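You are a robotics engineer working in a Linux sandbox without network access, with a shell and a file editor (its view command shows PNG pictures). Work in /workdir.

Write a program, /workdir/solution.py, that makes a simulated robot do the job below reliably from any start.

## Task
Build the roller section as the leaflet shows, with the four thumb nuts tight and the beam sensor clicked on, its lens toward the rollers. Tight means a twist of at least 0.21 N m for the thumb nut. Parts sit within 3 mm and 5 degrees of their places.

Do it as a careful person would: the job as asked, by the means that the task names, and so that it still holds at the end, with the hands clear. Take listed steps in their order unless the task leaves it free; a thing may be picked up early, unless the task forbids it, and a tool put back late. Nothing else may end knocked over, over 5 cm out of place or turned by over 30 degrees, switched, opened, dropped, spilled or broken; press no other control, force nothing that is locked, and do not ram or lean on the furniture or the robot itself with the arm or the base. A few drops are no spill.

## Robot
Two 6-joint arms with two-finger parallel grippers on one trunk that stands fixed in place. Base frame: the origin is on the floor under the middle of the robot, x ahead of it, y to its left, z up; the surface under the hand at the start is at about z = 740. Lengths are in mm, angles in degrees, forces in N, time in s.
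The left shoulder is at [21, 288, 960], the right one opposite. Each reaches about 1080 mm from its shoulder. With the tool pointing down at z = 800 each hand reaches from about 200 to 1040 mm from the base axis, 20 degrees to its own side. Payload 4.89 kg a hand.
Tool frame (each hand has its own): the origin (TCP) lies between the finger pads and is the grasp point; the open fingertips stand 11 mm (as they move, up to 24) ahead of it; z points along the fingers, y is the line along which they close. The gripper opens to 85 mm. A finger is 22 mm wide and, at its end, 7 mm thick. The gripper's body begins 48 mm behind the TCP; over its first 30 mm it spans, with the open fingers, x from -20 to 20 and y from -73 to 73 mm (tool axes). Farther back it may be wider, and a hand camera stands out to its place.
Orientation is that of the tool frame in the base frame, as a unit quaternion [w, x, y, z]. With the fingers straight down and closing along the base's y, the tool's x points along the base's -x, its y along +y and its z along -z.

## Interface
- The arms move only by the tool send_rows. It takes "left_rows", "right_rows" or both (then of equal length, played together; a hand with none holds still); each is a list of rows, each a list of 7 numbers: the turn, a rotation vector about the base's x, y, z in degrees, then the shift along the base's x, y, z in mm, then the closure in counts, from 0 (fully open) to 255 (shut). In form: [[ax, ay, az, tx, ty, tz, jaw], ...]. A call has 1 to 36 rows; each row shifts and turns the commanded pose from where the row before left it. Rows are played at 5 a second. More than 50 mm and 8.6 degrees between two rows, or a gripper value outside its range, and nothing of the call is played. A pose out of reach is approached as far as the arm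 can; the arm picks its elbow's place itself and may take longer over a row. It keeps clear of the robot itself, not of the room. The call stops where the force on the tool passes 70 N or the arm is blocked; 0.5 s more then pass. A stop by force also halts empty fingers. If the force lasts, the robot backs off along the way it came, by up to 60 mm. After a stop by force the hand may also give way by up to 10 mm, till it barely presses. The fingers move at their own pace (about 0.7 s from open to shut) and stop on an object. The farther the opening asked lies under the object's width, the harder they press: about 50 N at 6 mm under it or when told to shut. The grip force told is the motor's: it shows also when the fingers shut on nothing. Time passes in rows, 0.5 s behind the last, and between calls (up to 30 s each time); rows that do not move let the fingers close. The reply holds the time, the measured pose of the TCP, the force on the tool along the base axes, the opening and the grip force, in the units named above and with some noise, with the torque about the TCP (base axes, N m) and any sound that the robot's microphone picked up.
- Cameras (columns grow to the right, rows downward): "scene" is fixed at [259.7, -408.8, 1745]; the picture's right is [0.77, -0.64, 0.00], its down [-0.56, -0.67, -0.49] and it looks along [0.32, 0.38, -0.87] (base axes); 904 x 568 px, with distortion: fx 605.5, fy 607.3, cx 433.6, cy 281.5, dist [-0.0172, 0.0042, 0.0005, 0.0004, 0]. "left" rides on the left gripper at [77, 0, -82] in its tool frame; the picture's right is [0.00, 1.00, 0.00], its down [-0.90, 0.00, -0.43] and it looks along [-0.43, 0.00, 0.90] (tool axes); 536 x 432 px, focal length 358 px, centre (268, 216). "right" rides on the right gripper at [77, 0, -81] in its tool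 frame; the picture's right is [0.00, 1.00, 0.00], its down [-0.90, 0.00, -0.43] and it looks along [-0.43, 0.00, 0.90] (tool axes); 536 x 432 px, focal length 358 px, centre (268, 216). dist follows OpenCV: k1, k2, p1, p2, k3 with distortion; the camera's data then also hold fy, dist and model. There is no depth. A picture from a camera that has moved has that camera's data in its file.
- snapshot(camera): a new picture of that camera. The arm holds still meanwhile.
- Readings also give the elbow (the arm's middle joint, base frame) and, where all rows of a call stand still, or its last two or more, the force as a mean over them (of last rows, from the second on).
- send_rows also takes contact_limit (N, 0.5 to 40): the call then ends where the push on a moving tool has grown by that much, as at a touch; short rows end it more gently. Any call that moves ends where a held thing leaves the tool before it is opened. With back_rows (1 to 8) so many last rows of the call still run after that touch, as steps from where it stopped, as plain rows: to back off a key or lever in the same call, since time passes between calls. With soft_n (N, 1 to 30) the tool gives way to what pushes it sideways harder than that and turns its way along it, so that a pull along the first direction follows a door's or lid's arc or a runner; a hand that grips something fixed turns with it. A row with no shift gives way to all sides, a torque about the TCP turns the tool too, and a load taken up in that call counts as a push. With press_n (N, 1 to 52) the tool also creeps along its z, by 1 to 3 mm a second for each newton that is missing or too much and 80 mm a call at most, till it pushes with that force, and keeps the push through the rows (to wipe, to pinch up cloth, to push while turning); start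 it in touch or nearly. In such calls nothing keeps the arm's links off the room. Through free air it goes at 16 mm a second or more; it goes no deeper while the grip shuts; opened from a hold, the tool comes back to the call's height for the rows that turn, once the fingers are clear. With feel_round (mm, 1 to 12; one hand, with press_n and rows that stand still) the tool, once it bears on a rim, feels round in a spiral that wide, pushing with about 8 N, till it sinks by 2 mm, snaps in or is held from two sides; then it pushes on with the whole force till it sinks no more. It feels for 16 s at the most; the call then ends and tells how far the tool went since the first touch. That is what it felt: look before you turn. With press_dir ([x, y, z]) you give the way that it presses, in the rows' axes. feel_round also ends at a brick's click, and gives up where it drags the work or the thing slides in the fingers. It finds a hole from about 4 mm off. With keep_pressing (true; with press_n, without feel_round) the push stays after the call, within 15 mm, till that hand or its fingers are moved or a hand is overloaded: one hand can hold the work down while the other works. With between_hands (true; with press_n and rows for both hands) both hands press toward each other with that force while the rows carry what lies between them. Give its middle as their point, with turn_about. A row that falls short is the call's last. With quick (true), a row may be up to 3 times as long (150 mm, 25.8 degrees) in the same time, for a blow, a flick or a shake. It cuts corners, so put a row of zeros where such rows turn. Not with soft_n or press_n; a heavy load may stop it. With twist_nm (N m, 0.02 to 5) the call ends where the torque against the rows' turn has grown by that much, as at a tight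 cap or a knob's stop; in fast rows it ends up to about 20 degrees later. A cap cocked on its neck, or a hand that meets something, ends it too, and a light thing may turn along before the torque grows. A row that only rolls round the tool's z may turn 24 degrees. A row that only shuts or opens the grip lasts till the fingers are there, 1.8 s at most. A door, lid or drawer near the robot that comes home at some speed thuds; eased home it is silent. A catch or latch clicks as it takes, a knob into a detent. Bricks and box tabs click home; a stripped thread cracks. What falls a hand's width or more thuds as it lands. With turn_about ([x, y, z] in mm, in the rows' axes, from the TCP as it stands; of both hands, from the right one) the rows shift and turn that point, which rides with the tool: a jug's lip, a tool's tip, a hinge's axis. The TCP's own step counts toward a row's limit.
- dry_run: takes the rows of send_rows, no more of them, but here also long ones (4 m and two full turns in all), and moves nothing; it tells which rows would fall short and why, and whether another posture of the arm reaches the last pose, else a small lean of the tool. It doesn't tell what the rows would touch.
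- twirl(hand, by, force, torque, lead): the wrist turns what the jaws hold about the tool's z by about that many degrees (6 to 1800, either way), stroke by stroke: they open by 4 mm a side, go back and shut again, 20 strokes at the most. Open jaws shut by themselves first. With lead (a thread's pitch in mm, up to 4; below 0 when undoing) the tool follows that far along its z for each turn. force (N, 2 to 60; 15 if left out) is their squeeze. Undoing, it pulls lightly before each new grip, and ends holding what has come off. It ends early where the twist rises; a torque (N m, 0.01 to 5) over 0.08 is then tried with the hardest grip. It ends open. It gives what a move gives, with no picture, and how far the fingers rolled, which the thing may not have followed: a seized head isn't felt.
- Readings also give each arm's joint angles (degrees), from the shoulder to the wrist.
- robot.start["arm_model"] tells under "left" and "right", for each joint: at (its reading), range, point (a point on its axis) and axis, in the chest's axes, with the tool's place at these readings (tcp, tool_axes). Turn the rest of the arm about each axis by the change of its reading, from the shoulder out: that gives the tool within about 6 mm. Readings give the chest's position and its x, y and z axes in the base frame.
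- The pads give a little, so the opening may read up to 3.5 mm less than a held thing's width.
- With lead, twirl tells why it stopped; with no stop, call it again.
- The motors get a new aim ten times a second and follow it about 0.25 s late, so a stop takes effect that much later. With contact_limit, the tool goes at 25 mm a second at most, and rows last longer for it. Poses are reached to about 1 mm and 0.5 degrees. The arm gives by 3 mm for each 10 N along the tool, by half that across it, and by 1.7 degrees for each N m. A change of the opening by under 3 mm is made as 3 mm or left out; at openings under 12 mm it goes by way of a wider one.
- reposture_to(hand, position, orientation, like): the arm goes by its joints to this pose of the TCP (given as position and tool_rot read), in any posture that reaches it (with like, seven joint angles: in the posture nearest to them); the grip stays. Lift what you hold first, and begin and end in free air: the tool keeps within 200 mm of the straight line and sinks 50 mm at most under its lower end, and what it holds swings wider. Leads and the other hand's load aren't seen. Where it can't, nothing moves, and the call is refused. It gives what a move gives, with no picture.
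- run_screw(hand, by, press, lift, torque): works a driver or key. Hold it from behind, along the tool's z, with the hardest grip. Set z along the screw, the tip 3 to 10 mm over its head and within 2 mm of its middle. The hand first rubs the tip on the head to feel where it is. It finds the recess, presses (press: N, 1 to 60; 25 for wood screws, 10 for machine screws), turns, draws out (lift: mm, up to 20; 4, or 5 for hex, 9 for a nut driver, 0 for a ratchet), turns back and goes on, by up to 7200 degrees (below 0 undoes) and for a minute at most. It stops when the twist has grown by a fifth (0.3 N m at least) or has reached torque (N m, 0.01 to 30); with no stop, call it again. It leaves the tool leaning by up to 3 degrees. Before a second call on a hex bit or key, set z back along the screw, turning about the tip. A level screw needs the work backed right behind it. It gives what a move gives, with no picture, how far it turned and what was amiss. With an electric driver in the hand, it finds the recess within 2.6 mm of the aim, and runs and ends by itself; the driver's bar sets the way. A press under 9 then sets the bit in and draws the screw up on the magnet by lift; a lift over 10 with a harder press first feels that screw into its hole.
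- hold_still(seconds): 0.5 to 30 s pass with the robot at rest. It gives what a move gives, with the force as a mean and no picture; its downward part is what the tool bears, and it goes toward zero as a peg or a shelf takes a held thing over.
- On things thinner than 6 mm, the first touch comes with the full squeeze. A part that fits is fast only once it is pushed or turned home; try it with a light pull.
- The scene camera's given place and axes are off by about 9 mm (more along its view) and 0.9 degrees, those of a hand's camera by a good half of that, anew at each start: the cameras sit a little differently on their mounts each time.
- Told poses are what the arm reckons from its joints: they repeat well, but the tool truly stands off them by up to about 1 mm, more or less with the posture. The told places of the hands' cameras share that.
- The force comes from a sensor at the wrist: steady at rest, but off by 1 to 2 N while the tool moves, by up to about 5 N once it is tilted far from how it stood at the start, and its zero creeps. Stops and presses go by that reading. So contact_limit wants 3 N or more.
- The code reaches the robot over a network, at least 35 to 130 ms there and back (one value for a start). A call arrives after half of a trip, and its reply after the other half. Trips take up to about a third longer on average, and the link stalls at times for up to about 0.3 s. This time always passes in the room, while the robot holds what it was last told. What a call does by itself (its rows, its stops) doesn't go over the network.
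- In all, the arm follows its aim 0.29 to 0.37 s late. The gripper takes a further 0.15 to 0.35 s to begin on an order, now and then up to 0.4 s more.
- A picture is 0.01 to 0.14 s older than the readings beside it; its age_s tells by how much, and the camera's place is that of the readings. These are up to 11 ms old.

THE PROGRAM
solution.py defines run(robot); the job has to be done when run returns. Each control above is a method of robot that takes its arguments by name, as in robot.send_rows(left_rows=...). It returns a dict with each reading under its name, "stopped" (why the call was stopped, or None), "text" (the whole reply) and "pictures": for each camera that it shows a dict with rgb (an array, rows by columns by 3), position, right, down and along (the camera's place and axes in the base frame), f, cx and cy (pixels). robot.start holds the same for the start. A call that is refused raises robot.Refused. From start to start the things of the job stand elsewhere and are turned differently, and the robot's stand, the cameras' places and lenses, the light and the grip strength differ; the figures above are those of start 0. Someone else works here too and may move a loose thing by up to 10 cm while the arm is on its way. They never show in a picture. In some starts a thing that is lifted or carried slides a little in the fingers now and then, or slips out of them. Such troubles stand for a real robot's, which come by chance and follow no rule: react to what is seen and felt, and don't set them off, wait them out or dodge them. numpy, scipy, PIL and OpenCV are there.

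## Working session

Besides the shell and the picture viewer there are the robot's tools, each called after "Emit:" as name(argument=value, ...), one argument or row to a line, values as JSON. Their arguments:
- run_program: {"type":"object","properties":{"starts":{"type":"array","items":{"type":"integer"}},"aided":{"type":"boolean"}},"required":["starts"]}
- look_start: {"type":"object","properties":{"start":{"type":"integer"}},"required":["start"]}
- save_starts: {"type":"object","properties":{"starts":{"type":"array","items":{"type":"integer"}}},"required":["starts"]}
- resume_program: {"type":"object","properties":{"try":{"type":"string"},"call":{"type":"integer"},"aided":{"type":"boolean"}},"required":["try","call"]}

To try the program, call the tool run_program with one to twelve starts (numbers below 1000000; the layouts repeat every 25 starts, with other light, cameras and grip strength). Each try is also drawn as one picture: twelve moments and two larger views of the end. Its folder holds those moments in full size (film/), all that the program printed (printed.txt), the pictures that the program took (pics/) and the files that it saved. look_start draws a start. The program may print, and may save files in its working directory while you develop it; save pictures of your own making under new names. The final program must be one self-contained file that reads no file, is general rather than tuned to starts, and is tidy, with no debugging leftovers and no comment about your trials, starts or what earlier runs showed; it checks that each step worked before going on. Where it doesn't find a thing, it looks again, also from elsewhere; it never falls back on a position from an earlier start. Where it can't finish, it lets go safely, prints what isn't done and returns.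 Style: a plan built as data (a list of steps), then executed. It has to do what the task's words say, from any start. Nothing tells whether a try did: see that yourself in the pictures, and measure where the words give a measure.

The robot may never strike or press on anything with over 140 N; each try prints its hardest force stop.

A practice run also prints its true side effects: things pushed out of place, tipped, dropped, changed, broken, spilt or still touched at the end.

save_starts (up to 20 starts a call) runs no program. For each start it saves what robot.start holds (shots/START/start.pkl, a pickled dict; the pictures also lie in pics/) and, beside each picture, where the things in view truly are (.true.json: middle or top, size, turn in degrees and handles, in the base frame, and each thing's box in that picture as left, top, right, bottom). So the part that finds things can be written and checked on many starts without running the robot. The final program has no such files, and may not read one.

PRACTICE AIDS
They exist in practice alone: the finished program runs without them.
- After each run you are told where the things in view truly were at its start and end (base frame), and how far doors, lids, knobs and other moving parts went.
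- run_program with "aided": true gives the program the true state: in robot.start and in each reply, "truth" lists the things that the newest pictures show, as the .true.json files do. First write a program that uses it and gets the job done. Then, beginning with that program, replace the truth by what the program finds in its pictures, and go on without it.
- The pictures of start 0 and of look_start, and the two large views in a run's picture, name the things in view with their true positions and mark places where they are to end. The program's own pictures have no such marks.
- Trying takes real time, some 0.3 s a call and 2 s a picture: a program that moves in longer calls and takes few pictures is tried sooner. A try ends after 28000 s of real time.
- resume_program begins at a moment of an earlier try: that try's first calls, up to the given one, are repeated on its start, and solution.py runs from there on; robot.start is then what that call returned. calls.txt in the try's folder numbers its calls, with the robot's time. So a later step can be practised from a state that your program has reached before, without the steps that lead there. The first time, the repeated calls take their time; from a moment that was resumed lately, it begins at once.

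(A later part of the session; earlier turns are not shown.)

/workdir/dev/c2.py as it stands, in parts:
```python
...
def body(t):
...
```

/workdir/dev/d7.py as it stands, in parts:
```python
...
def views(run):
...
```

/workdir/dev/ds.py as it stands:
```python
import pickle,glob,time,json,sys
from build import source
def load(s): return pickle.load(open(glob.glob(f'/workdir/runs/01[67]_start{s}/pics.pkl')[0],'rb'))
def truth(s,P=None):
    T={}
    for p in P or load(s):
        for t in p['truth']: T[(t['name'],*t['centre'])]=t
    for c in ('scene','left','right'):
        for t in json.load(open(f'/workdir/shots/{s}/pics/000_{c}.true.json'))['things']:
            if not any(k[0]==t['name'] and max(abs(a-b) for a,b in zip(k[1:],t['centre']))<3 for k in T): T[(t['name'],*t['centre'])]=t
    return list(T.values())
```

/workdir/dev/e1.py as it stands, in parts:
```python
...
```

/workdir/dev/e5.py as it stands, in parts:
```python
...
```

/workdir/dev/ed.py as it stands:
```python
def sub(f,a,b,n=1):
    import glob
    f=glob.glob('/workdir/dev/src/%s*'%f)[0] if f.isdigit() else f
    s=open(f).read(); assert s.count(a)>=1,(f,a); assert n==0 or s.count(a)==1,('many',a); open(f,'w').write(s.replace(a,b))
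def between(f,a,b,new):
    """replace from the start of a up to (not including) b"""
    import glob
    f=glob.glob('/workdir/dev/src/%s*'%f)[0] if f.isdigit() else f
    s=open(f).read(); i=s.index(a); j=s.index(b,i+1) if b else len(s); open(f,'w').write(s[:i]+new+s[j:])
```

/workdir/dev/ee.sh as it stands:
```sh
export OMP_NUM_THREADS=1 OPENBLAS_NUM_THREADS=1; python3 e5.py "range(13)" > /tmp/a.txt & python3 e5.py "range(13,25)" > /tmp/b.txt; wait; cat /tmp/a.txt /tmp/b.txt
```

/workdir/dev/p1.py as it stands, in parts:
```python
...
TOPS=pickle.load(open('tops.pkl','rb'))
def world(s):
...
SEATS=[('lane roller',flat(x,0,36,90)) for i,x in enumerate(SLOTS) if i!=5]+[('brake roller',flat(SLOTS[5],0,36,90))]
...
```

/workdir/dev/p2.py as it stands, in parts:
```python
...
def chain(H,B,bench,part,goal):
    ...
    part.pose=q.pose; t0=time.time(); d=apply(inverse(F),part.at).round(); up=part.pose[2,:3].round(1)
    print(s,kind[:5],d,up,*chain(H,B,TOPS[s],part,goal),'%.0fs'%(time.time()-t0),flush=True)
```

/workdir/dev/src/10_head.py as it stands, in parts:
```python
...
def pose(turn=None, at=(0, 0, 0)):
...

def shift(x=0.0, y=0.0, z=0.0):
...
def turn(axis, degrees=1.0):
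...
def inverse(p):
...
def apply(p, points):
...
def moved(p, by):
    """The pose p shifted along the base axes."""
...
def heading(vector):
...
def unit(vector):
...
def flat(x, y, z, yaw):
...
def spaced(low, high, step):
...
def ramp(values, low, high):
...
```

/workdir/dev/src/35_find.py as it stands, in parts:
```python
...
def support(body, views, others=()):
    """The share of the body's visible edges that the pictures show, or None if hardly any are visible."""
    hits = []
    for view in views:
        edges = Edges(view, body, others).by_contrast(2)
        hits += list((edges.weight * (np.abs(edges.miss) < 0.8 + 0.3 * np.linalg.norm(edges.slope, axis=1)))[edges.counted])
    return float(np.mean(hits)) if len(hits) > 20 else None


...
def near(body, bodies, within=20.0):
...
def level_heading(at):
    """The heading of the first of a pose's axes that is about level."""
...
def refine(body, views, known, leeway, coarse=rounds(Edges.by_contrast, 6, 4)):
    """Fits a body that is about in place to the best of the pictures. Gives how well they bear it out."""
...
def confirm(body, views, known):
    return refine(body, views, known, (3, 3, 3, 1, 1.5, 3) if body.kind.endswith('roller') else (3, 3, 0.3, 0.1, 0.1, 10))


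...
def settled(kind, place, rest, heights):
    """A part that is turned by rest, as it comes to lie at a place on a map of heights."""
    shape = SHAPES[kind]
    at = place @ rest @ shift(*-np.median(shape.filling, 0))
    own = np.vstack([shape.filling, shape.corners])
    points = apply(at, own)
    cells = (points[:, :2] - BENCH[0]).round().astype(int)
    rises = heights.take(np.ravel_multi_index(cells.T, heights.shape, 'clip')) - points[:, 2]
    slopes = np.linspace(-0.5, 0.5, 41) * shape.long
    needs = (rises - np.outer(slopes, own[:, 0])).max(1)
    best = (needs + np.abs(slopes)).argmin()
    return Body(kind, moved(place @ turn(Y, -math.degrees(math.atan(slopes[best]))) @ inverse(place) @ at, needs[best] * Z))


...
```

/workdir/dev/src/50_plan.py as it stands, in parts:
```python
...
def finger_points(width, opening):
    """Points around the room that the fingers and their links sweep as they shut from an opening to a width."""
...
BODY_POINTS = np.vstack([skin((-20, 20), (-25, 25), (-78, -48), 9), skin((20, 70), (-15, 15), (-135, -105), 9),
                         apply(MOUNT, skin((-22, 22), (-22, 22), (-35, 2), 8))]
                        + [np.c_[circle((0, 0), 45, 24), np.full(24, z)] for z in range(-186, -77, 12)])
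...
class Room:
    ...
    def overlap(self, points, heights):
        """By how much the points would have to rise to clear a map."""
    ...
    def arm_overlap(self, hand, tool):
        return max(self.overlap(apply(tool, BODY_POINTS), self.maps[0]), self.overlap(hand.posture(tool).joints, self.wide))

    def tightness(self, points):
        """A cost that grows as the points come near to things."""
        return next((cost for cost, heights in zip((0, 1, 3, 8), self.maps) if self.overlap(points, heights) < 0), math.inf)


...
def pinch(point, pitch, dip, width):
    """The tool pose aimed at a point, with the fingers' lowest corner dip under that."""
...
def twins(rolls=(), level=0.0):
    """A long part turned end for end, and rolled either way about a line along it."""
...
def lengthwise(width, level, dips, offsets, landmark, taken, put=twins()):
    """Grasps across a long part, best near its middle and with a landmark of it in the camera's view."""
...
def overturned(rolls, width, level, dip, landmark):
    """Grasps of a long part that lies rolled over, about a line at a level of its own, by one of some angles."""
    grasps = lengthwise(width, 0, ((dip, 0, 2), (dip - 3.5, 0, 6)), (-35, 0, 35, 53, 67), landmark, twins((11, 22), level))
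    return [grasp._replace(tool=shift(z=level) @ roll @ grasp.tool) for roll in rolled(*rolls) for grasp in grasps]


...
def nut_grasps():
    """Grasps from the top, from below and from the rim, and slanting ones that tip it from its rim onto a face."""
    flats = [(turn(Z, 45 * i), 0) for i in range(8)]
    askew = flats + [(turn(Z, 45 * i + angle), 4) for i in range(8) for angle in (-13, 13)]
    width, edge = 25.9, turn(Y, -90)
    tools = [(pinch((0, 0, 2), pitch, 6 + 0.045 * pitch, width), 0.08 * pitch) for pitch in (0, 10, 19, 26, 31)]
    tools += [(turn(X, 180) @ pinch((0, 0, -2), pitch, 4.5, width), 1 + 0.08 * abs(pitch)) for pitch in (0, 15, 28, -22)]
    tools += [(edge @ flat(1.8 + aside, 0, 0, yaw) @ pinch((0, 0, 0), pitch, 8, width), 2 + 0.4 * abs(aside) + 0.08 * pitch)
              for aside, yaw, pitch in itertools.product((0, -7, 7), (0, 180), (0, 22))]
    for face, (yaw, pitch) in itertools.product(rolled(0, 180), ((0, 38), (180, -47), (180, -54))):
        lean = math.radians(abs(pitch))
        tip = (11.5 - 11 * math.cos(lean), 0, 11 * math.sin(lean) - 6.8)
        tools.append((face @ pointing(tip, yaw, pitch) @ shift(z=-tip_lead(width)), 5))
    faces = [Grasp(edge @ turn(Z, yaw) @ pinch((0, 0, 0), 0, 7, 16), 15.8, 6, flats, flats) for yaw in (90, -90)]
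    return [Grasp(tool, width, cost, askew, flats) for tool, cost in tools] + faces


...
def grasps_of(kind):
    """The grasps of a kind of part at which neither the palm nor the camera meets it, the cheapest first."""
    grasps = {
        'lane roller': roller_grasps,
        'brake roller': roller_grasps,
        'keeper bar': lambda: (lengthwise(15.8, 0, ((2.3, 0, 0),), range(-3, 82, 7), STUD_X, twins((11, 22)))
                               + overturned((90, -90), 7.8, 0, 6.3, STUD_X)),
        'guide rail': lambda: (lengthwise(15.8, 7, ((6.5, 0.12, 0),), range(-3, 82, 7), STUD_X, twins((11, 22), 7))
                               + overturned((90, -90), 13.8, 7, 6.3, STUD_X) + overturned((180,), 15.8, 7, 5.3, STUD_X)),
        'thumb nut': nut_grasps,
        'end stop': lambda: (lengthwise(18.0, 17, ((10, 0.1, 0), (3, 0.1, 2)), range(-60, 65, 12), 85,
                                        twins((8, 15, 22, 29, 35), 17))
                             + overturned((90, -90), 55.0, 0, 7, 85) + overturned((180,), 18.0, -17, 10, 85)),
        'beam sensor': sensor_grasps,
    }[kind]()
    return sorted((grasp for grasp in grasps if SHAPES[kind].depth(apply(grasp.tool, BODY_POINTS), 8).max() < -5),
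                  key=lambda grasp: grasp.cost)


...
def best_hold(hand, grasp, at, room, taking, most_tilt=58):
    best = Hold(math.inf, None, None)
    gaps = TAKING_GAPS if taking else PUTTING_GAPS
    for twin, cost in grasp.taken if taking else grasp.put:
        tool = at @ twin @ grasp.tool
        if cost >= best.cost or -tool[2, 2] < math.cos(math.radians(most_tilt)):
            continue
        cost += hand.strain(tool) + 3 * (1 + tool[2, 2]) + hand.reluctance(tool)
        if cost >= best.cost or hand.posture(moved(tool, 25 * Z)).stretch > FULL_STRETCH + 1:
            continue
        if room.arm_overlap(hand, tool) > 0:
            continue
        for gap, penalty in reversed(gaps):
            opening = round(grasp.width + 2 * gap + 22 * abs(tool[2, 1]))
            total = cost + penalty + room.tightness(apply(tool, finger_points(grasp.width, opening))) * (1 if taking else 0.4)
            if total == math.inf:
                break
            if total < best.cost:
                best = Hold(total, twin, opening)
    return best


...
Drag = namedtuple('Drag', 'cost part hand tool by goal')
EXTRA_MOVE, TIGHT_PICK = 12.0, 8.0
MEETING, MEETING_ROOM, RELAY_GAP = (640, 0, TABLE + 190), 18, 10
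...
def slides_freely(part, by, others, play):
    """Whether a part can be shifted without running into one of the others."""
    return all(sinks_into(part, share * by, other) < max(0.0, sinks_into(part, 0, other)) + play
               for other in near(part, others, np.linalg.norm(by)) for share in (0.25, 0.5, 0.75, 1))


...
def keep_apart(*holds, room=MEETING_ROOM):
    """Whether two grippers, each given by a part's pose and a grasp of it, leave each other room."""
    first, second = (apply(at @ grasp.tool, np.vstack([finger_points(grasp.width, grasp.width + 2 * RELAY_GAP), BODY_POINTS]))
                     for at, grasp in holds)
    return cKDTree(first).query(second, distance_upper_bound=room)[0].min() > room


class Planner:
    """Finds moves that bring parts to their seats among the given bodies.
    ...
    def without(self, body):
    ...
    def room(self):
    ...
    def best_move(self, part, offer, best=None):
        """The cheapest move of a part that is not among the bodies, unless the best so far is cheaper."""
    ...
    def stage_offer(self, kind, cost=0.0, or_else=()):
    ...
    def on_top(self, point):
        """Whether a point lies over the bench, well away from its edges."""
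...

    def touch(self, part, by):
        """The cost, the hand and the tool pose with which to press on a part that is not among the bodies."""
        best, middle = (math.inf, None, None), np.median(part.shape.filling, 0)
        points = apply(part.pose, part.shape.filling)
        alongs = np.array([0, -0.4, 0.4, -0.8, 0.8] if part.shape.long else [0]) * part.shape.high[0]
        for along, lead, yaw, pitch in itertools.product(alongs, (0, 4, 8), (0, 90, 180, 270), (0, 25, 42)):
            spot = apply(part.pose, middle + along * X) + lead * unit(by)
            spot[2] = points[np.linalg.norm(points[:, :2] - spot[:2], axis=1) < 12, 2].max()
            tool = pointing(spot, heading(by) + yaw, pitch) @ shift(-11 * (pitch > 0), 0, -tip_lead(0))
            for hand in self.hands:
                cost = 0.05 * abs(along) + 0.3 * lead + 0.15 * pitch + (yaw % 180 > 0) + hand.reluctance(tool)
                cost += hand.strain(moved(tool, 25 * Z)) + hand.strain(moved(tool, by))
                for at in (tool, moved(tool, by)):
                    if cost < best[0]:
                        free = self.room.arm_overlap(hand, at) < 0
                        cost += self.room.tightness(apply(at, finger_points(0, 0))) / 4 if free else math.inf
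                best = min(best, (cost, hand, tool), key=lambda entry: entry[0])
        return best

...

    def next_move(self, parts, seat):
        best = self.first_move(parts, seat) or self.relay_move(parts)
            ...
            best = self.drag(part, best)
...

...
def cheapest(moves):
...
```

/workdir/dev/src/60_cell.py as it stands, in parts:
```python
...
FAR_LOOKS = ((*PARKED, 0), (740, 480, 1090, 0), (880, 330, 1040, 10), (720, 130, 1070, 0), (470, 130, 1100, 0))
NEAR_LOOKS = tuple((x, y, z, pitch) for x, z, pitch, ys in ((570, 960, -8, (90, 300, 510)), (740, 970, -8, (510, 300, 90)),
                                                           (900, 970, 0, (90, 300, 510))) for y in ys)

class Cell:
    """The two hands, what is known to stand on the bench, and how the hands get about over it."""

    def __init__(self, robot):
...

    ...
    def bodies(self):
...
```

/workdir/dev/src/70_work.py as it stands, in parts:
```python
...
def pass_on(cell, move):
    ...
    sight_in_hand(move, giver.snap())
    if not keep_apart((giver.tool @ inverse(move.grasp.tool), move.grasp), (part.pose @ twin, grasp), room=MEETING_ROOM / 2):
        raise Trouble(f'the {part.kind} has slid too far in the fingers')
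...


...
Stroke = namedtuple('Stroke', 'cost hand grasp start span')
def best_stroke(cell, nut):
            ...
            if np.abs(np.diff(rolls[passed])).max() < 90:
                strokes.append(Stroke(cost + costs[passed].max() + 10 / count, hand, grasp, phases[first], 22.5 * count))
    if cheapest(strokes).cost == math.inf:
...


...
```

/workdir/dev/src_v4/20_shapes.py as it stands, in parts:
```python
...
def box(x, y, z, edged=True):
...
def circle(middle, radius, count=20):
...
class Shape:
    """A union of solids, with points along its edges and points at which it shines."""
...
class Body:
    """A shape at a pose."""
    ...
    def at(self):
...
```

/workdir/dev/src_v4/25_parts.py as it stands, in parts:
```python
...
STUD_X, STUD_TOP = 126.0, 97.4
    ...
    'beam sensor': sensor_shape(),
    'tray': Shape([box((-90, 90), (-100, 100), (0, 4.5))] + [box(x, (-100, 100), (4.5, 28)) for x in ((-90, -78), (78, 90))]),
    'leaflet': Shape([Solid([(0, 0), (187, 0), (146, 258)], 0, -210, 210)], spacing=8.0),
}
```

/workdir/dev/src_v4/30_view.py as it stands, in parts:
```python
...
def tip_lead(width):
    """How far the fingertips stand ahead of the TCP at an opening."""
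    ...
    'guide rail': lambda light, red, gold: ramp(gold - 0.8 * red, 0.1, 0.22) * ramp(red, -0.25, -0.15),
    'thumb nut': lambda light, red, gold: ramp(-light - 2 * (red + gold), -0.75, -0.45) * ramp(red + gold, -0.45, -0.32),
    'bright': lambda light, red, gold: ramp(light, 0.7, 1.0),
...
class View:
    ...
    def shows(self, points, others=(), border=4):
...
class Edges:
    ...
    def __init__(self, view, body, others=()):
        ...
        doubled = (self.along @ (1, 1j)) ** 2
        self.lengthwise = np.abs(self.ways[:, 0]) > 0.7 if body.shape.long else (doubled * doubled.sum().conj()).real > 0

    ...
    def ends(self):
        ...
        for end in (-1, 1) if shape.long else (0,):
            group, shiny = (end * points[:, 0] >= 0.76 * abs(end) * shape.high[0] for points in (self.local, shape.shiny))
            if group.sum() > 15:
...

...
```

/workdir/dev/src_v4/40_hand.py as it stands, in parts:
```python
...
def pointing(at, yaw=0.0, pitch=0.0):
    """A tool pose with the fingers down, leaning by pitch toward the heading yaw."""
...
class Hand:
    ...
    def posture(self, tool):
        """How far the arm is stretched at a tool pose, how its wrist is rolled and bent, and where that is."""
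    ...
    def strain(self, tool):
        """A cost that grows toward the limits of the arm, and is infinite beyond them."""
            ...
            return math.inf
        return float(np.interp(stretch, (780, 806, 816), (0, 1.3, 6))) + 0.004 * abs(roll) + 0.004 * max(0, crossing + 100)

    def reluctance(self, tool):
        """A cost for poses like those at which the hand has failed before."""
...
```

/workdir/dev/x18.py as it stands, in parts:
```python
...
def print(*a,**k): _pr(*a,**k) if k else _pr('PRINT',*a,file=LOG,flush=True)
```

```bash
cd /workdir/dev; cat > p3.py <<'EOF'
"""why no drag"""
from p1 import *
def setup(s,kind,xy,rest,yaw):
    H,B=world(s); F=B[0].pose
    idx=[i for i,(k,_) in enumerate(SEATS) if k==kind][-1]
    for k,seat in SEATS[:idx]:
        c=[b for b in B if b.kind==k and b.loose]
        if c: c[0].pose=F@seat; c[0].loose=False
    part=[b for b in B if b.kind==kind and b.loose][0]
    part.pose=F@flat(*xy,-apply(rest,part.shape.corners)[:,2].min(),yaw)@rest
    return H,B,F,part,F@SEATS[idx][1]
if __name__=='__main__':
  for s,kind,xy,rest in [(7,'beam sensor',(-158,124),turn(Y,-90)),(2,'beam sensor',(-26,145),turn(Y,-90)),(18,'beam sensor',(-171,129),turn(X,90)),(10,'thumb nut',(103,111),turn(X,90))]:
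    H,B,F,part,goal=setup(s,kind,xy,rest,20)
    pl=Planner(H,B,TOPS[s]); P=pl.without(part); print(s,part.at.round(),'frame',F[:2,3].round(),round(heading(F[:3,0])),[(b.kind,apply(inverse(F),b.at).round()) for b in near(part,B,30) if b.kind in('tray','leaflet')])
    offer=pl.stage_offer(kind)
    for ang in range(0,360,45):
        o=[]
        for L in (20,45,80,130):
            by=F[:3,:3]@apply(turn(Z,ang),L*X)
            if not slides_freely(part,by,P.bodies,.7): o.append('blk'); continue
            c=P.touch(part,by)[0]; m=P.best_move(Body(kind,moved(part.pose,by)),offer)
            o.append('t%.0f/%s/%d'%(c,m and round(m.cost),P.on_top(part.at+by)))
        print('  ',ang,o)
EOF
python3 p3.py
```

```text
7 [975. 188. 751.] frame [865.  21.] -85 [('leaflet', array([-58., 310.,   0.])), ('tray', array([-307.,   39.,   -0.]))]
   0 ['tinf/None/0', 'tinf/None/0', 'tinf/None/0', 'tinf/None/1']
   45 ['tinf/None/1', 'tinf/None/1', 'tinf/20/1', 'tinf/19/1']
   90 ['t13/21/1', 'tinf/4/1', 'tinf/9/1', 'tinf/None/1']
   135 ['tinf/None/1', 'tinf/11/1', 'tinf/4/1', 'tinf/10/1']
   180 ['t8/None/0', 'blk', 'blk', 'blk']
   225 ['blk', 'blk', 'blk', 'blk']
   270 ['blk', 'blk', 'blk', 'blk']
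   315 ['blk', 'blk', 'blk', 'blk']
2 [910. 110. 750.] frame [765.  85.] -90 [('leaflet', array([ 90., 297.,   0.]))]
   0 ['t3/None/1', 't5/None/1', 't5/None/1', 't6/None/1']
   45 ['tinf/13/1', 'tinf/13/1', 'tinf/4/1', 'tinf/12/1']
   90 ['t4/12/1', 't9/4/1', 't7/4/1', 'tinf/13/0']
   135 ['t3/13/1', 'tinf/13/1', 'tinf/4/1', 'tinf/4/1']
   180 ['t2/None/1', 't2/None/1', 't2/None/1', 't2/12/1']
   225 ['t2/None/1', 'tinf/None/0', 'blk', 'blk']
   270 ['t1/None/1', 'blk', 'blk', 'blk']
   315 ['t2/None/1', 'tinf/None/0', 'blk', 'blk']
18 [959. 145. 752.] frame [831. -27.] -90 [('leaflet', array([118., 262.,   0.]))]
   0 ['t9/None/0', 'tinf/None/0', 'tinf/None/0', 'tinf/None/1']
   45 ['t6/None/1', 't6/None/1', 'tinf/18/1', 'blk']
   90 ['t7/None/1', 't8/5/1', 'tinf/9/1', 'tinf/14/1']
   135 ['t7/9/1', 't7/5/1', 't7/6/1', 't11/9/1']
   180 ['t8/None/1', 't8/13/1', 't7/5/1', 't7/4/1']
   225 ['t7/None/0', 'blk', 'blk', 'blk']
   270 ['blk', 'blk', 'blk', 'blk']
   315 ['tinf/None/0', 'blk', 'blk', 'blk']
10 [ 836. -127.  753.] frame [725. -24.] -90 [('leaflet', array([ -9., 255.,   0.]))]
   0 ['tinf/None/0', 'tinf/None/0', 'tinf/19/0', 'blk']
   45 ['tinf/None/0', 'blk', 'blk', 'blk']
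   90 ['tinf/None/1', 'blk', 'blk', 'blk']
   135 ['tinf/None/0', 'blk', 'blk', 'blk']
   180 ['tinf/None/0', 'tinf/None/0', 'tinf/None/0', 'tinf/None/0']
   225 ['blk', 'blk', 'blk', 'blk']
   270 ['blk', 'blk', 'blk', 'blk']
   315 ['blk', 'blk', 'blk', 'blk']
```

```bash
cd /workdir/runs; for d in 02[0-9]_* 030_* 032_*; do [ -f $d/log.txt ] && grep -H -i "left the\|slip\|thud" $d/log.txt | grep -v "^.*DROPPED" | cut -c1-60,130-330 | head -3; done 2>/dev/null | grep -v "^032" | head -40
```

```text
020_start0/log.txt:  #278 r 3 [-1.5  0.1  1.6 24.3  2.3 12.37, 0.0] w 0.0 stopped in row 3 (right hand): the held thing left the tool; the commanded pose is now the measured one
024_start3/log.txt:  #112 r 21 [   0.2    0.1   90.1 -147.2  [-0.08, -0.03, 0.0] w 0.0 stopped in row 17 (right hand): the held thing left the tool; the commanded pose is now the measured one
024_start3/log.txt:! carry the right hand was stopped on itshe commanded pose is now the measured one
024_start4/log.txt:  #284 r 16 [  0.2  -0.2  -4.3 135.9 331.06, -0.05, 0.01] w 0.0 stopped in row 6 (right hand): the held thing left the tool; the commanded pose is now the measured one
024_start4/log.txt:! carry the right hand was stopped on itse commanded pose is now the measured one
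025_start10/log.txt:  #217 l 3 [ 0.  0.  0.  0.  0. 25.]  ->0] w 0.0 stopped in row 3 (left hand): the held thing left the tool; the commanded pose is now the measured one
025_start10/log.txt:  #485 r 16 [  0.5  -0.1  12.1 151.3 31603, 0.05, 0.01] w 0.0 heard: thud stopped in row 7 (right hand): the held thing left the tool; the commanded pose is now the measured one
025_start10/log.txt:! carry the right hand was stopped on ithe commanded pose is now the measured one
025_start17/log.txt:  #56 l 3 [ 0.  0.  0.  0.  0. 25.]  -> 01] w 0.0 stopped in row 3 (left hand): the held thing left the tool; the commanded pose is now the measured one
025_start17/log.txt:  #222 r 20 [   0.4    0.1  -89.8  120.3T [-0.07, 0.03, -0.02] w 0.0 stopped in row 5 (right hand): the held thing left the tool; the commanded pose is now the measured one
025_start17/log.txt:! carry the right hand was stopped on ithe commanded pose is now the measured one
025_start6/log.txt:  #57 l 21 [   5.4    6.1  -84.2   14.  --0.07, 0.06, -0.01] w 0.0 stopped in row 4 (left hand): the held thing left the tool; the commanded pose is now the measured one
025_start6/log.txt:! carry the left hand was stopped on its commanded pose is now the measured one
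025_start7/log.txt:  #71 l 22 [   5.7   -5.4   95.9 -121.6 -[-0.2, 0.04, -0.01] w 0.0 stopped in row 6 (left hand): the held thing left the tool; the commanded pose is now the measured one
025_start7/log.txt:! carry the left hand was stopped on its commanded pose is now the measured one
025_start7/log.txt:  #101 l 3 [ 0.  0.  0.  0.  0. 25.]  -> 1] w 0.0 stopped in row 3 (left hand): the held thing left the tool; the commanded pose is now the measured one
026_start0/log.txt:  #51 l 3 [  0.1  -0.2  -0.2 -27.9  -1.6  -0.07, 0.0] w 0.0 stopped in row 3 (left hand): the held thing left the tool; the commanded pose is now the measured one
026_start0/log.txt:  #208 r 3 [ -0.4  -0.6   0.3 -27.9  -4.1 -0.1, -0.01] w 0.0 stopped in row 3 (right hand): the held thing left the tool; the commanded pose is now the measured one
026_start1/log.txt:  #140 r 3 [  0.3  -0.5   0.7 -26.9  -1. , 0.12, 0.01] w 0.0 stopped in row 3 (right hand): the held thing left the tool; the commanded pose is now the measured one
026_start1/log.txt:  #619 r 3 [ -0.3  -0.1   0.2 -26.3  -2.67, 0.1, 0.0] w 0.0 stopped in row 3 (right hand): the held thing left the tool; the commanded pose is now the measured one
026_start10/log.txt:  #43 l 3 [ 0.  0.  0.  0.  0. 25.]  -> ] w 0.0 stopped in row 3 (left hand): the held thing left the tool; the commanded pose is now the measured one
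026_start10/log.txt:  #155 l 8 [ 0.  0.  0.  0.  0. -6.]  ->3] w 0.0 stopped in row 8 (left hand): the held thing left the tool; the commanded pose is now the measured one
026_start10/log.txt:  #392 r 4 [  0.2  -0.   -0.1 -28.2  -0..04, 0.02, -0.95] w 16.3 heard: thud
027_start4/log.txt:  #274 r 15 [ -0.    0.  -12.5 226.7 200..02, -0.09, -0.21] w 0.0 heard: thud stopped in row 10 (right hand): the held thing left the tool; the commanded pose is now the measured one
027_start4/log.txt:! carry the right hand was stopped on itshe commanded pose is now the measured one
028_start11/log.txt:  #184 r 9 [ -0.1   0.   14.7  98.8 159..09, -0.05, 0.03] w 31.5 heard: thud
028_start11/log.txt:  #226 r 14 [ -0.2   0.1   7.3 171.8 332.06, -0.06, 0.01] w 32.0 heard: thud
028_start2/log.txt:  #102 l 9 [  -0.    -0.    -1.8  138.3 -[-0.11, 0.04, 0.03] w 32.0 heard: thud
028_start2/log.txt:  #160 l 8 [  -0.1   -0.1  -16.8   49.6 - [-0.12, -0.04, 0.02] w 32.0 heard: thud
028_start2/log.txt:  #193 r 11 [ -0.2  -0.    7.3  -0.2 241.4, 0.05, -0.02] w 32.4 heard: thud
028_start5/log.txt:  #243 l 6 [  4.5  10.3  -2.8 -44.1  -6.75, -0.06, 0.0] w 32.0 heard: thud
028_start5/log.txt:  #271 l 9 [   0.1    0.1   -3.2  -21.1 - [-0.07, -0.04, 0.02] w 32.0 heard: thud
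028_start5/log.txt:  #300 r 5 [-0.1 -0.1  0.9 27.2 21.8 85.6.04, -0.01] w 32.0 heard: thud
028_start6/log.txt:  #157 r 11 [  0.   -0.2  59.2 -47.2 127.03, -0.01, 0.0] w 30.8 heard: thud
028_start6/log.txt:  #171 r 8 [ 0.  -0.  28.4 55.9 89.9 85.79, -0.01] w 31.9 heard: thud
028_start6/log.txt:  #250 l 9 [  -0.     0.2    0.1   30.4 - [0.1, 0.06, -0.02] w 31.9 heard: thud
028_start8/log.txt:  #58 l 7 [ -0.   -0.  -21.  -10.3 -41.6 0, 0.02] w 30.4 heard: thud
028_start8/log.txt:  #166 l 13 [  13.    47.8  -22.9 -184.1 [-0.04, 0.02, 0.02] w 31.7 heard: thud
028_start9/log.txt:  #44 l 10 [  0.    0.1 -48.9 -30.1 -77.7 0.06, -0.03] w 30.4 heard: thud
028_start9/log.txt:  #116 r 3 [ 0.  0.  0.  0.  0. 25.]  -> 4] w 0.0 stopped in row 3 (right hand): the held thing left the tool; the commanded pose is now the measured one
```

```bash
cd /workdir/dev; cat > fx6.py <<'EOF'
from ed import *
between('50','    def touch(self, part, by):','    def next_move(','''    def touch(self, part, by, axis):
        """The cost, the hand and the tool pose, square to an axis, with which to press on a part and draw it along."""
        best, middle = (math.inf, None, None), np.median(part.shape.filling, 0)
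        points, way = apply(part.pose, part.shape.filling), unit(by)
        alongs = np.array([0, -0.4, 0.4, -0.8, 0.8] if part.shape.long else [0]) * part.shape.high[0]
        asides = [0 * way, 4 * way, *apply(turn(Z, axis), circle((0, 0), 8, 4) @ [X, Y])]
        for along, aside, yaw, pitch in itertools.product(alongs, asides, (0, 90, 180, 270), (0, 25, 42)):
            spot = apply(part.pose, middle + along * X) + aside
            spot[2] = points[np.linalg.norm(points[:, :2] - spot[:2], axis=1) < 12, 2].max()
            tool = pointing(spot, axis + yaw, pitch) @ shift(-11 * (pitch > 0), 0, -tip_lead(0))
            awkward = 0.05 * abs(along) + 0.3 * np.linalg.norm(aside) + 0.15 * pitch + abs(tool[:3, 1] @ way)
            for hand in self.hands if awkward < best[0] else ():
                cost = awkward + hand.reluctance(tool) + hand.strain(moved(tool, 25 * Z)) + hand.strain(moved(tool, by))
                for at in (tool, moved(tool, by)):
                    if cost < best[0]:
                        free = self.room.arm_overlap(hand, at) < 0
                        cost += self.room.tightness(apply(at, finger_points(0, 0))) / 4 if free else math.inf
                best = min(best, (cost, hand, tool), key=lambda entry: entry[0])
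        return best

    def drag(self, part, best=None):
        """A drag after which the part is easier to grip, unless the best so far is cheaper.

        Long parts go by their own axes, small ones by the frame's. A roller rolls half the way.
        """
        planner, offer = self.without(part), self.stage_offer(part.kind)
        axis = level_heading((part if part.shape.long else self.bodies[0]).pose)
        for length, angle in itertools.product((20, 45, 80, 130), range(0, 360, 45)):
            by = goes = apply(turn(Z, axis + angle), length * X)
            if part.kind.endswith('roller') and angle % 180:
                if length > 20 or angle % 90:
                    continue
                goes = by / 2
            if self.on_top(part.at + goes) and slides_freely(part, goes, planner.bodies, 0.7):
                cost, hand, tool = planner.touch(part, by, axis)
                cost += EXTRA_MOVE + 0.05 * length
                if cost < (best.cost if best else math.inf):
                    then = planner.best_move(Body(part.kind, moved(part.pose, goes)), offer)
                    best = cheapest([best, then and Drag(cost + then.cost, part, hand, tool, by, then.part.pose)])
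        return best

''')
sub('p3.py','P.touch(part,by)','P.touch(part,by,heading(F[:3,0]))')
EOF
python3 fx6.py;  export OMP_NUM_THREADS=1 OPENBLAS_NUM_THREADS=1; python3 p2.py 'thumb nut' 40 4 > /tmp/p2a.txt 2>&1 & python3 p2.py 'beam sensor' 14 3 ; wait; grep -c . /tmp/p2a.txt; grep "NO\|drag\|LOOP" /tmp/p2a.txt
```

```text
7 beam  [-158.  124.   10.] [1. 0. 0.] NONE 14s
2 beam  [-26. 145.  11.] [1. 0. 0.] NONE 15s
4 beam  [-177.  149.   11.] [1. 0. 0.] stage17/1 seat2/0 3s
2 beam  [-169.  143.   20.] [ 0.  0. -1.] stage42/8 stage15/1 seat1/0 17s
3 beam  [-123.  186.   11.] [-1.  0.  0.] stage30/1 stage15/1 seat1/0 11s
13 beam  [-204.  125.   11.] [-1.  0.  0.] stage29/0 stage16/1 seat2/0 12s
13 beam  [-163.  159.   11.] [-1.  0.  0.] stage29/0 stage15/1 seat1/0 12s
18 beam  [-171.  129.   13.] [0. 1. 0.] NONE 15s
2 beam  [-195.   33.   11.] [-1.  0.  0.] NONE 15s
13 beam  [-298.  188.   11.] [1. 0. 0.] stage18/2 seat2/0 3s
10 beam  [-184.  160.   12.] [0. 1. 0.] drag20 stage33/1 stage15/1 seat1/0 20s
13 beam  [-232.   94.   20.] [ 0.  0. -1.] drag17 stage31/1 stage15/1 seat1/0 27s
12 beam  [-239.  225.   11.] [1. 0. 0.] drag22 stage18/2 seat2/0 18s
19 beam  [-171.  185.   10.] [-1.  0.  0.] stage24/4 seat2/0 3s
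40
1 thumb [66. 55. 61.] [0. 1. 0.] drag16 stage24/5 seat1/0 5s
15 thumb [211.  78.   8.] [ 0.  0. -1.] drag18 stage54/0 stage40/1 stage21/1 seat2/0 9s
8 thumb [181. 112.   8.] [ 0.  0. -1.] drag20 stage42/3 stage20/1 seat1/0 8s
3 thumb [175. -45.  20.] [ 0.  0. -1.] drag18 stage40/1 stage20/1 seat1/0 7s
```

```bash
cd /workdir/dev; cat > /tmp/dbgp.py <<'EOF'
import sys; sys.path.insert(0,'/workdir/dev'); sys.argv=['p2.py','beam sensor','2','3']
s=open('/workdir/dev/p2.py').read()
s=s.replace("*chain(H,B,TOPS[s],part,goal)","*why(H,B,TOPS[s],part,goal,F)")
s=s.replace("RESTS=","""def why(H,B,top,part,goal,F):
    pl=Planner(H,B,top); P=pl.without(part); offer=pl.stage_offer(part.kind); print(part.pose.round(2))
    for ang in range(0,360,45):
        o=[]
        for L in (20,45,80,130):
            by=F[:3,:3]@apply(turn(Z,ang),L*X)
            if not slides_freely(part,by,P.bodies,.7): o.append('blk'); continue
            c=P.touch(part,by,heading(F[:3,0]))[0]; m=P.best_move(Body(kind,moved(part.pose,by)),offer)
            o.append('t%.0f/%s/%d'%(c,m and round(m.cost),P.on_top(part.at+by)))
        print('  ',ang,o)
    return [pl.drag(part) is not None]
RESTS=""")
exec(s)
EOF
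python3 /tmp/dbgp.py
```

```text
[[ -0.    0.7   0.7 975.1]
 [ -0.   -0.7   0.7 188.3]
 [  1.    0.    0.  750.5]
 [  0.    0.    0.    1. ]]
   0 ['t12/None/0', 'tinf/None/0', 'tinf/None/0', 'tinf/None/1']
   45 ['t11/None/1', 'tinf/None/1', 'tinf/None/1', 'tinf/None/1']
   90 ['t12/None/1', 'tinf/None/1', 'tinf/None/1', 'tinf/None/1']
   135 ['t10/None/1', 't15/None/1', 'tinf/None/1', 'tinf/None/1']
   180 ['t8/None/0', 'blk', 'blk', 'blk']
   225 ['blk', 'blk', 'blk', 'blk']
   270 ['blk', 'blk', 'blk', 'blk']
   315 ['blk', 'blk', 'blk', 'blk']
7 beam  [-158.  124.   10.] [1. 0. 0.] False 2s
[[ -0.   -0.6   0.8 909.9]
 [  0.   -0.8  -0.6 109.9]
 [  1.    0.    0.  750.5]
 [  0.    0.    0.    1. ]]
   0 ['t3/None/1', 't5/None/1', 't5/None/1', 't6/None/1']
   45 ['t5/None/1', 't5/None/1', 'tinf/None/1', 'tinf/None/1']
   90 ['t4/None/1', 't9/None/1', 't7/None/1', 'tinf/None/0']
   135 ['t3/None/1', 't5/None/1', 't9/None/1', 'tinf/None/1']
   180 ['t2/None/1', 't2/None/1', 't2/None/1', 't2/None/1']
   225 ['t2/None/1', 'blk', 'blk', 'blk']
   270 ['t1/None/0', 'blk', 'blk', 'blk']
   315 ['t2/None/1', 'blk', 'blk', 'blk']
2 beam  [-26. 145.  11.] [1. 0. 0.] False 3s
```

```bash
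cd /workdir/dev; cat > fx7.py <<'EOF'
from ed import *
sub('50',"itertools.product((20, 45, 80, 130), range","itertools.product((20, 45, 80, 130, 200, 270), range")
sub('50','''                for at in (tool, moved(tool, by)):
                    if cost < best[0]:
                        free = self.room.arm_overlap(hand, at) < 0
                        cost += self.room.tightness(apply(at, finger_points(0, 0))) / 4 if free else math.inf
''','''                for at in (moved(tool, length * way) for length in spaced(0, np.linalg.norm(by), 45)):
                    if cost < best[0]:
                        free = self.room.arm_overlap(hand, at) < 0
                        cost += self.room.tightness(apply(at, finger_points(0, 0))) / 4 if free else math.inf
''')
sub('50',"for other in near(part, others, np.linalg.norm(by)) for share in (0.25, 0.5, 0.75, 1))","for other in near(part, others, length) for share in spaced(0, 1, min(0.25, 15 / length)))")
sub('50','''into one of the others."""
''','''into one of the others."""
    length = np.linalg.norm(by)
''')
# long lines
sub('25',"""Shape([box((-90, 90), (-100, 100), (0, 4.5))] + [box(x, (-100, 100), (4.5, 28)) for x in ((-90, -78), (78, 90))]),""",
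"""Shape([box((-90, 90), (-100, 100), (0, 4.5))]
                  + [box(x, (-100, 100), (4.5, 28)) for x in ((-90, -78), (78, 90))]),""")
sub('30',"""ramp(-light - 2 * (red + gold), -0.75, -0.45) * ramp(red + gold, -0.45, -0.32),""","""(ramp(-light - 2 * (red + gold), -0.75, -0.45)
                                           * ramp(red + gold, -0.45, -0.32)),""")
sub('30',"""        self.lengthwise = np.abs(self.ways[:, 0]) > 0.7 if body.shape.long else (doubled * doubled.sum().conj()).real > 0""",
"""        prevailing = (doubled * doubled.sum().conj()).real > 0
        self.lengthwise = np.abs(self.ways[:, 0]) > 0.7 if body.shape.long else prevailing""")
sub('30',"""            group, shiny = (end * points[:, 0] >= 0.76 * abs(end) * shape.high[0] for points in (self.local, shape.shiny))""",
"""            begins = 0.76 * abs(end) * shape.high[0]
            group, shiny = (end * points[:, 0] >= begins for points in (self.local, shape.shiny))""")
sub('35',"""        hits += list((edges.weight * (np.abs(edges.miss) < 0.8 + 0.3 * np.linalg.norm(edges.slope, axis=1)))[edges.counted])""",
"""        good = edges.weight * (np.abs(edges.miss) < 0.8 + 0.3 * np.linalg.norm(edges.slope, axis=1))
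        hits += list(good[edges.counted])""")
sub('35',"""    return refine(body, views, known, (3, 3, 3, 1, 1.5, 3) if body.kind.endswith('roller') else (3, 3, 0.3, 0.1, 0.1, 10))""",
"""    leeway = (3, 3, 3, 1, 1.5, 3) if body.kind.endswith('roller') else (3, 3, 0.3, 0.1, 0.1, 10)
    return refine(body, views, known, leeway)""")
sub('35',"""    return Body(kind, moved(place @ turn(Y, -math.degrees(math.atan(slopes[best]))) @ inverse(place) @ at, needs[best] * Z))""",
"""    lean = place @ turn(Y, -math.degrees(math.atan(slopes[best]))) @ inverse(place)
    return Body(kind, moved(lean @ at, needs[best] * Z))""")
sub('40',"""        return float(np.interp(stretch, (780, 806, 816), (0, 1.3, 6))) + 0.004 * abs(roll) + 0.004 * max(0, crossing + 100)""",
"""        return float(np.interp(stretch, (780, 806, 816), (0, 1.3, 6))) + 0.004 * (abs(roll) + max(0, crossing + 100))""")
sub('50',"""        return max(self.overlap(apply(tool, BODY_POINTS), self.maps[0]), self.overlap(hand.posture(tool).joints, self.wide))""",
"""        return max(self.overlap(apply(tool, BODY_POINTS), self.maps[0]),
                   self.overlap(hand.posture(tool).joints, self.wide))""")
sub('50',"""        return next((cost for cost, heights in zip((0, 1, 3, 8), self.maps) if self.overlap(points, heights) < 0), math.inf)""",
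"""        costs = (cost for cost, heights in zip((0, 1, 3, 8), self.maps) if self.overlap(points, heights) < 0)
        return next(costs, math.inf)""")
sub('50',"""    grasps = lengthwise(width, 0, ((dip, 0, 2), (dip - 3.5, 0, 6)), (-35, 0, 35, 53, 67), landmark, twins((11, 22), level))""",
"""    dips = ((dip, 0, 2), (dip - 3.5, 0, 6))
    grasps = lengthwise(width, 0, dips, (-35, 0, 35, 53, 67), landmark, twins((11, 22), level))""")
sub('50',"""1 + 0.08 * abs(pitch)) for pitch in (0, 15, 28, -22)]""","""1 + 0.08 * abs(pitch))
              for pitch in (0, 15, 28, -22)]""")
sub('50',"""    tools += [(edge @ flat(1.8 + aside, 0, 0, yaw) @ pinch((0, 0, 0), pitch, 8, width), 2 + 0.4 * abs(aside) + 0.08 * pitch)
""","""    tools += [(edge @ flat(1.8 + aside, 0, 0, yaw) @ pinch((0, 0, 0), pitch, 8, width),
               2 + 0.4 * abs(aside) + 0.08 * pitch)
""")
sub('50',"""STUD_X) + overturned((180,), 15.8, 7, 5.3, STUD_X)),""","""STUD_X)
                               + overturned((180,), 15.8, 7, 5.3, STUD_X)),""")
sub('50',"""            total = cost + penalty + room.tightness(apply(tool, finger_points(grasp.width, opening))) * (1 if taking else 0.4)""",
"""            tightness = room.tightness(apply(tool, finger_points(grasp.width, opening)))
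            total = cost + penalty + tightness * (1 if taking else 0.4)""")
sub('50',"""    first, second = (apply(at @ grasp.tool, np.vstack([finger_points(grasp.width, grasp.width + 2 * RELAY_GAP), BODY_POINTS]))
                     for at, grasp in holds)
""","""    def gripper(at, grasp):
        fingers = finger_points(grasp.width, grasp.width + 2 * RELAY_GAP)
        return apply(at @ grasp.tool, np.vstack([fingers, BODY_POINTS]))

    first, second = itertools.starmap(gripper, holds)
""")
between('60','NEAR_LOOKS =','\n\nclass Cell','''NEAR_LINES = ((570, (90, 300, 510), 960, -8), (740, (510, 300, 90), 970, -8), (900, (90, 300, 510), 970, 0))
NEAR_LOOKS = tuple((x, y, z, pitch) for x, ys, z, pitch in NEAR_LINES for y in ys)
''')
sub('70',"""    if not keep_apart((giver.tool @ inverse(move.grasp.tool), move.grasp), (part.pose @ twin, grasp), room=MEETING_ROOM / 2):""",
"""    giving = (giver.tool @ inverse(move.grasp.tool), move.grasp)
    if not keep_apart(giving, (part.pose @ twin, grasp), room=MEETING_ROOM / 2):""")
sub('70',"""                strokes.append(Stroke(cost + costs[passed].max() + 10 / count, hand, grasp, phases[first], 22.5 * count))""",
"""                total = cost + costs[passed].max() + 10 / count
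                strokes.append(Stroke(total, hand, grasp, phases[first], 22.5 * count))""")
EOF
python3 fx7.py; awk 'length>120{print FILENAME":"FNR": "$0}' src/*.py; python3 lint.py | grep -v unused; export OMP_NUM_THREADS=1 OPENBLAS_NUM_THREADS=1; python3 p2.py 'end stop' 8 4 > /tmp/p2a.txt 2>&1 & python3 p2.py 'beam sensor' 9 3 ; wait; cat /tmp/p2a.txt; cat pp.sh
```

```text
attr? part sum 519
long lines 23 of 2178
7 beam  [-158.  124.   10.] [1. 0. 0.] NONE 16s
2 beam  [-26. 145.  11.] [1. 0. 0.] NONE 16s
4 beam  [-177.  149.   11.] [1. 0. 0.] stage17/1 seat2/0 3s
2 beam  [-169.  143.   20.] [ 0.  0. -1.] stage42/8 stage15/1 seat1/0 16s
3 beam  [-123.  186.   11.] [-1.  0.  0.] stage30/1 stage15/1 seat1/0 10s
13 beam  [-204.  125.   11.] [-1.  0.  0.] stage29/0 stage16/1 seat2/0 12s
13 beam  [-163.  159.   11.] [-1.  0.  0.] stage29/0 stage15/1 seat1/0 12s
18 beam  [-171.  129.   13.] [0. 1. 0.] NONE 16s
2 beam  [-195.   33.   11.] [-1.  0.  0.] NONE 15s
7 end s [180.  31.  57.] [ 0. -1.  0.] seat9/8 1s
15 end s [137.  74. 107.] [ 0.1 -1.   0. ] seat10/9 0s
13 end s [-39. 175.   9.] [ 0. -1.  0.] relay33 seat4/0 41s
10 end s [ 80. 179.   9.] [ 0. -1.  0.] relay33 seat5/0 30s
4 end s [187.  29.  56.] [ 0. -1.  0.] relay33 seat7/0 39s
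9 end s [189. 182.  19.] [-0.1  1.   0. ] stage32/11 seat2/0 14s
10 end s [ 89. 167.   9.] [0. 1. 0.] relay32 seat5/0 25s
19 end s [113.  84. 106.] [-0.1  1.   0. ] seat23/14 5s
export OMP_NUM_THREADS=1 OPENBLAS_NUM_THREADS=1; python3 p1.py "${1:-range(10)}" > /tmp/o1 & python3 p1.py "${2:-range(10,20)}" > /tmp/o2; wait; cat /tmp/o1 /tmp/o2
```

```bash
cd /workdir/dev; bash pp.sh 2>&1 | cut -c1-330
```

```text
0 27s 
1 26s 
2 27s 
3 16s 
4 26s 
5 124s clear guid 12(l 53/0 pk0 o32 pl0)[775. 525.]; clear guid 20(r 80/12 pk4 o36 pl0)[ 695. -530.]
6 16s stage beam 25(l w25 t37 pk5 o47 pl1)[575. 205.]
7 39s lane 16(l 40/12 pk6 o49 pl4); early end  26(l 45/32 pk7 o42 pl1)[685. -55.]; keep 14(l 45/-44 pk3 o32 pl4); clear guid 15(l 53/0 pk0 o32 pl0)[815. 595.]
8 43s lane 16(r 60/0 pk10 o35 pl4)
9 13s 
10 38s lane 14(r 30/0 pk8 o40 pl2)
11 39s lane 10(r 50/0 pk4 o44 pl3); early end  24(r 12/0 pk8 o45 pl0)[ 825. -560.]; early beam 37(l w25 t37 pk16 o38 pl1)[750. 455.]
12 16s stage beam 25(l w25 t37 pk5 o47 pl1)[525. 205.]
13 14s 
14 82s clear guid 20(r 80/12 pk4 o36 pl0)[ 745. -460.]
15 48s lane 15(l 40/12 pk7 o42 pl3); NOEARLY beam sensor; end  9(r 48/12 pk4 o37 pl1)
16 61s brak 10(r 0/40 pk2 o41 pl5); early end  30(r 37/24 pk9 o45 pl0)[ 705. -460.]; stage beam 37(l w40 t24 pk4 o56 pl0)[670. 205.]
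17 53s clear guid 14(r 53/0 pk0 o32 pl0)[ 710. -560.]
18 54s drag lane 29; lane 16(r 50/12 pk6 o39 pl5); stage beam 38(l w25 t19 pk5 o47 pl0)[630. 205.]
19 21s keep 11(l 74/12 pk6 o23 pl2); stage beam 26(l w25 t46 pk7 o41 pl1)[640. 205.]
```

```bash
cd /workdir/dev; bash ee.sh 2>&1 | cut -c1-200
```

```text
 0 14s
 1 13s
 2 MISS keeper bar 1 MISS lane roller 1 22s
 3 BAD lane roller [ 544. -142.  757.] [ 1.  -2.8  5.1] 0.51 24s
 4 24s
 5 12s
 6 26s
 7 BAD lane roller [1082. -326.  758.] [-2.6 -2.9  5.8] 0.53 16s
 8 26s
 9 26s
10 low lane  0.43 25s
11 14s
12 13s
MB 234
13 13s
14 BAD lane roller [ 584. -166.  757.] [ 1.1 -3.1  5.2] 0.52 21s
15 13s
16 12s
17 low lane  0.40 18s
18 BAD lane roller [958. -88. 755.] [-1.1 -1.9  2.8] 0.61 22s
19 24s
20 14s
21 MISS keeper bar 1 low lane  0.39 28s
22 23s
23 low brake 0.44 28s
24 28s
MB 399
```

```bash
cd /workdir/dev; export OMP_NUM_THREADS=1 OPENBLAS_NUM_THREADS=1; cat e5.py | head -30; mv src src_new; cp -r src_v4 src; python3 e5.py "[2,3,7]" & python3 e5.py "[21,14,18]"; wait; rm -r src; mv src_new src
```

```text
from e1 import *
R=[]
for s in eval(sys.argv[1]):
    if s==24:
        P=load('024_start2'); m={n:[q for i,q in enumerate(P) if q['name']==n and i>20][0]['mount'] for n in ('left','right')}
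        V=[mkview(p,m[p['name']]) for p in P[:34]]; T=ds.truth(2,P[:16]); fr=bodies(P[17])[0]
    else: V,T,fr=data(s)
    t0=time.time(); known=[fr]; line='%2d'%s
    for k,S in SEARCH.items():
        if k=='frame': continue
        f=find(V,k,S.count,known); known+=f
        if k in('tray','leaflet'): continue
        B=[b for b in map(tb,T) if b and b.kind==k]
        if len(f)<S.count: line+=' MISS %s %d'%(k,S.count-len(f))
        for b in f if B else ():
            t=min(B,key=lambda t:np.linalg.norm(t.at-b.at)); e=apply(inverse(t.pose),b.at)
            if np.abs(e).max()>2.5 and np.abs(e).max()<30 or np.abs(e).max()>=30 and len(B)==S.count: line+=' BAD %s %s %s %.2f'%(k,b.at.round(),e.round(1),b.trust)
            elif b.trust<.45: line+=' low %s %.2f'%(k[:5],b.trust)
    print(line,'%.0fs'%(time.time()-t0),flush=True)
import resource; print('MB',resource.getrusage(0).ru_maxrss//1024)
21 low keepe 0.42 low lane  0.39 25s
 2 low keepe 0.39 MISS lane roller 1 26s
14 24s
 3 29s
 7 BAD lane roller [1051.  363.  757.] [-0.2 -2.3  5. ] 0.55 BAD lane roller [1082. -326.  758.] [-2.6 -2.9  5.8] 0.53 15s
MB 229
18 24s
MB 263
```

```bash
cd /workdir/dev; cat > fx8.py <<'EOF'
from ed import *
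between('35','''    """The pictures that show most of the body''','    return [views[i] for i in np.argsort','''    """The pictures that show most of the body, above all of its corners, from near by and from above."""
    corners, dots = apply(body.pose, body.shape.corners), apply(body.pose, body.shape.dots[::10, :3])
    worth = np.array([(view.shows(corners).mean() + 0.05 * view.shows(dots).mean())
                      * unit(view.eye - body.at)[2] ** 2 / np.linalg.norm(view.eye - body.at) for view in views])
''')
EOF
python3 fx8.py; export OMP_NUM_THREADS=1 OPENBLAS_NUM_THREADS=1; python3 e5.py "[2,3,7]" & python3 e5.py "[21,14,18]"; wait; sed -i 's/for L in (20,45,80,130)/for L in (20,45,80,130,200,270)/; s/sys.argv=.*/sys.argv=["p2.py","beam sensor","9","3"]/' /tmp/dbgp.py; python3 /tmp/dbgp.py | awk '/beam/{if($0~/False/)printf "%s%s\n",buf,$0; buf=""; next}{buf=buf $0 "\n"}' | grep -v "^ *\[" | cut -c1-130
```

```text
21 low keepe 0.42 low lane  0.39 26s
 2 low keepe 0.39 MISS lane roller 1 26s
14 24s
 3 28s
 7 BAD lane roller [1082. -326.  758.] [-2.6 -2.9  5.8] 0.53 15s
MB 226
18 25s
MB 264
   0 ['t12/None/0', 'tinf/None/0', 'tinf/None/0', 'tinf/None/1', 'tinf/None/0', 'tinf/None/0']
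   45 ['t11/None/1', 'tinf/None/1', 'tinf/None/1', 'tinf/None/1', 'tinf/None/1', 'blk']
   90 ['t12/None/1', 'tinf/None/1', 'tinf/None/1', 'tinf/None/1', 'blk', 'blk']
   135 ['t10/None/1', 't15/None/1', 'tinf/None/1', 'tinf/None/1', 'tinf/None/1', 'tinf/None/1']
   180 ['t8/None/0', 'blk', 'blk', 'blk', 'blk', 'blk']
   225 ['blk', 'blk', 'blk', 'blk', 'blk', 'blk']
   270 ['blk', 'blk', 'blk', 'blk', 'blk', 'blk']
   315 ['blk', 'blk', 'blk', 'blk', 'blk', 'blk']
7 beam  [-158.  124.   10.] [1. 0. 0.] False 4s
   0 ['t3/None/1', 't5/None/1', 't5/None/1', 't6/None/1', 't14/None/1', 'blk']
   45 ['t5/None/1', 't5/None/1', 'tinf/None/1', 'tinf/None/1', 'blk', 'blk']
   90 ['t4/None/1', 't9/None/1', 'tinf/None/1', 'tinf/None/0', 'blk', 'blk']
   135 ['t3/None/1', 't5/None/1', 't9/None/1', 'tinf/None/1', 'tinf/None/1', 'tinf/None/1']
   180 ['t2/None/1', 't2/None/1', 't2/None/1', 't2/None/1', 't2/None/1', 't2/None/1']
   225 ['t2/None/1', 'blk', 'blk', 'blk', 'blk', 'blk']
   270 ['t1/None/0', 'blk', 'blk', 'blk', 'blk', 'blk']
   315 ['t2/None/1', 'blk', 'blk', 'blk', 'blk', 'blk']
2 beam  [-26. 145.  11.] [1. 0. 0.] False 6s
   0 ['t9/None/0', 't12/None/0', 'tinf/None/0', 'tinf/None/1', 'tinf/None/1', 'tinf/None/1']
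   45 ['t8/None/1', 'tinf/None/1', 'tinf/None/1', 'blk', 'blk', 'blk']
   90 ['t7/None/1', 't8/None/1', 'tinf/None/1', 'tinf/None/1', 'tinf/None/1', 'tinf/None/1']
   135 ['t8/None/1', 't8/None/1', 't8/None/1', 't12/None/1', 'tinf/None/1', 'tinf/None/1']
   180 ['t8/None/1', 't7/None/1', 't7/None/1', 't7/None/1', 't7/None/1', 't7/None/1']
   225 ['t8/None/0', 'blk', 'blk', 'blk', 'blk', 'blk']
   270 ['blk', 'blk', 'blk', 'blk', 'blk', 'blk']
   315 ['t9/None/0', 'blk', 'blk', 'blk', 'blk', 'blk']
18 beam  [-171.  129.   13.] [0. 1. 0.] False 6s
   0 ['blk', 'blk', 'blk', 'blk', 'blk', 'blk']
   45 ['blk', 'blk', 'blk', 'blk', 'blk', 'blk']
   90 ['t0/None/1', 'blk', 'blk', 'blk', 'blk', 'blk']
   135 ['blk', 'blk', 'blk', 'blk', 'blk', 'blk']
   180 ['blk', 'blk', 'blk', 'blk', 'blk', 'blk']
   225 ['blk', 'blk', 'blk', 'blk', 'blk', 'blk']
   270 ['t0/None/1', 't0/None/0', 't0/None/0', 'blk', 'blk', 'blk']
   315 ['blk', 'blk', 'blk', 'blk', 'blk', 'blk']
2 beam  [-195.   33.   11.] [-1.  0.  0.] False 3s
```

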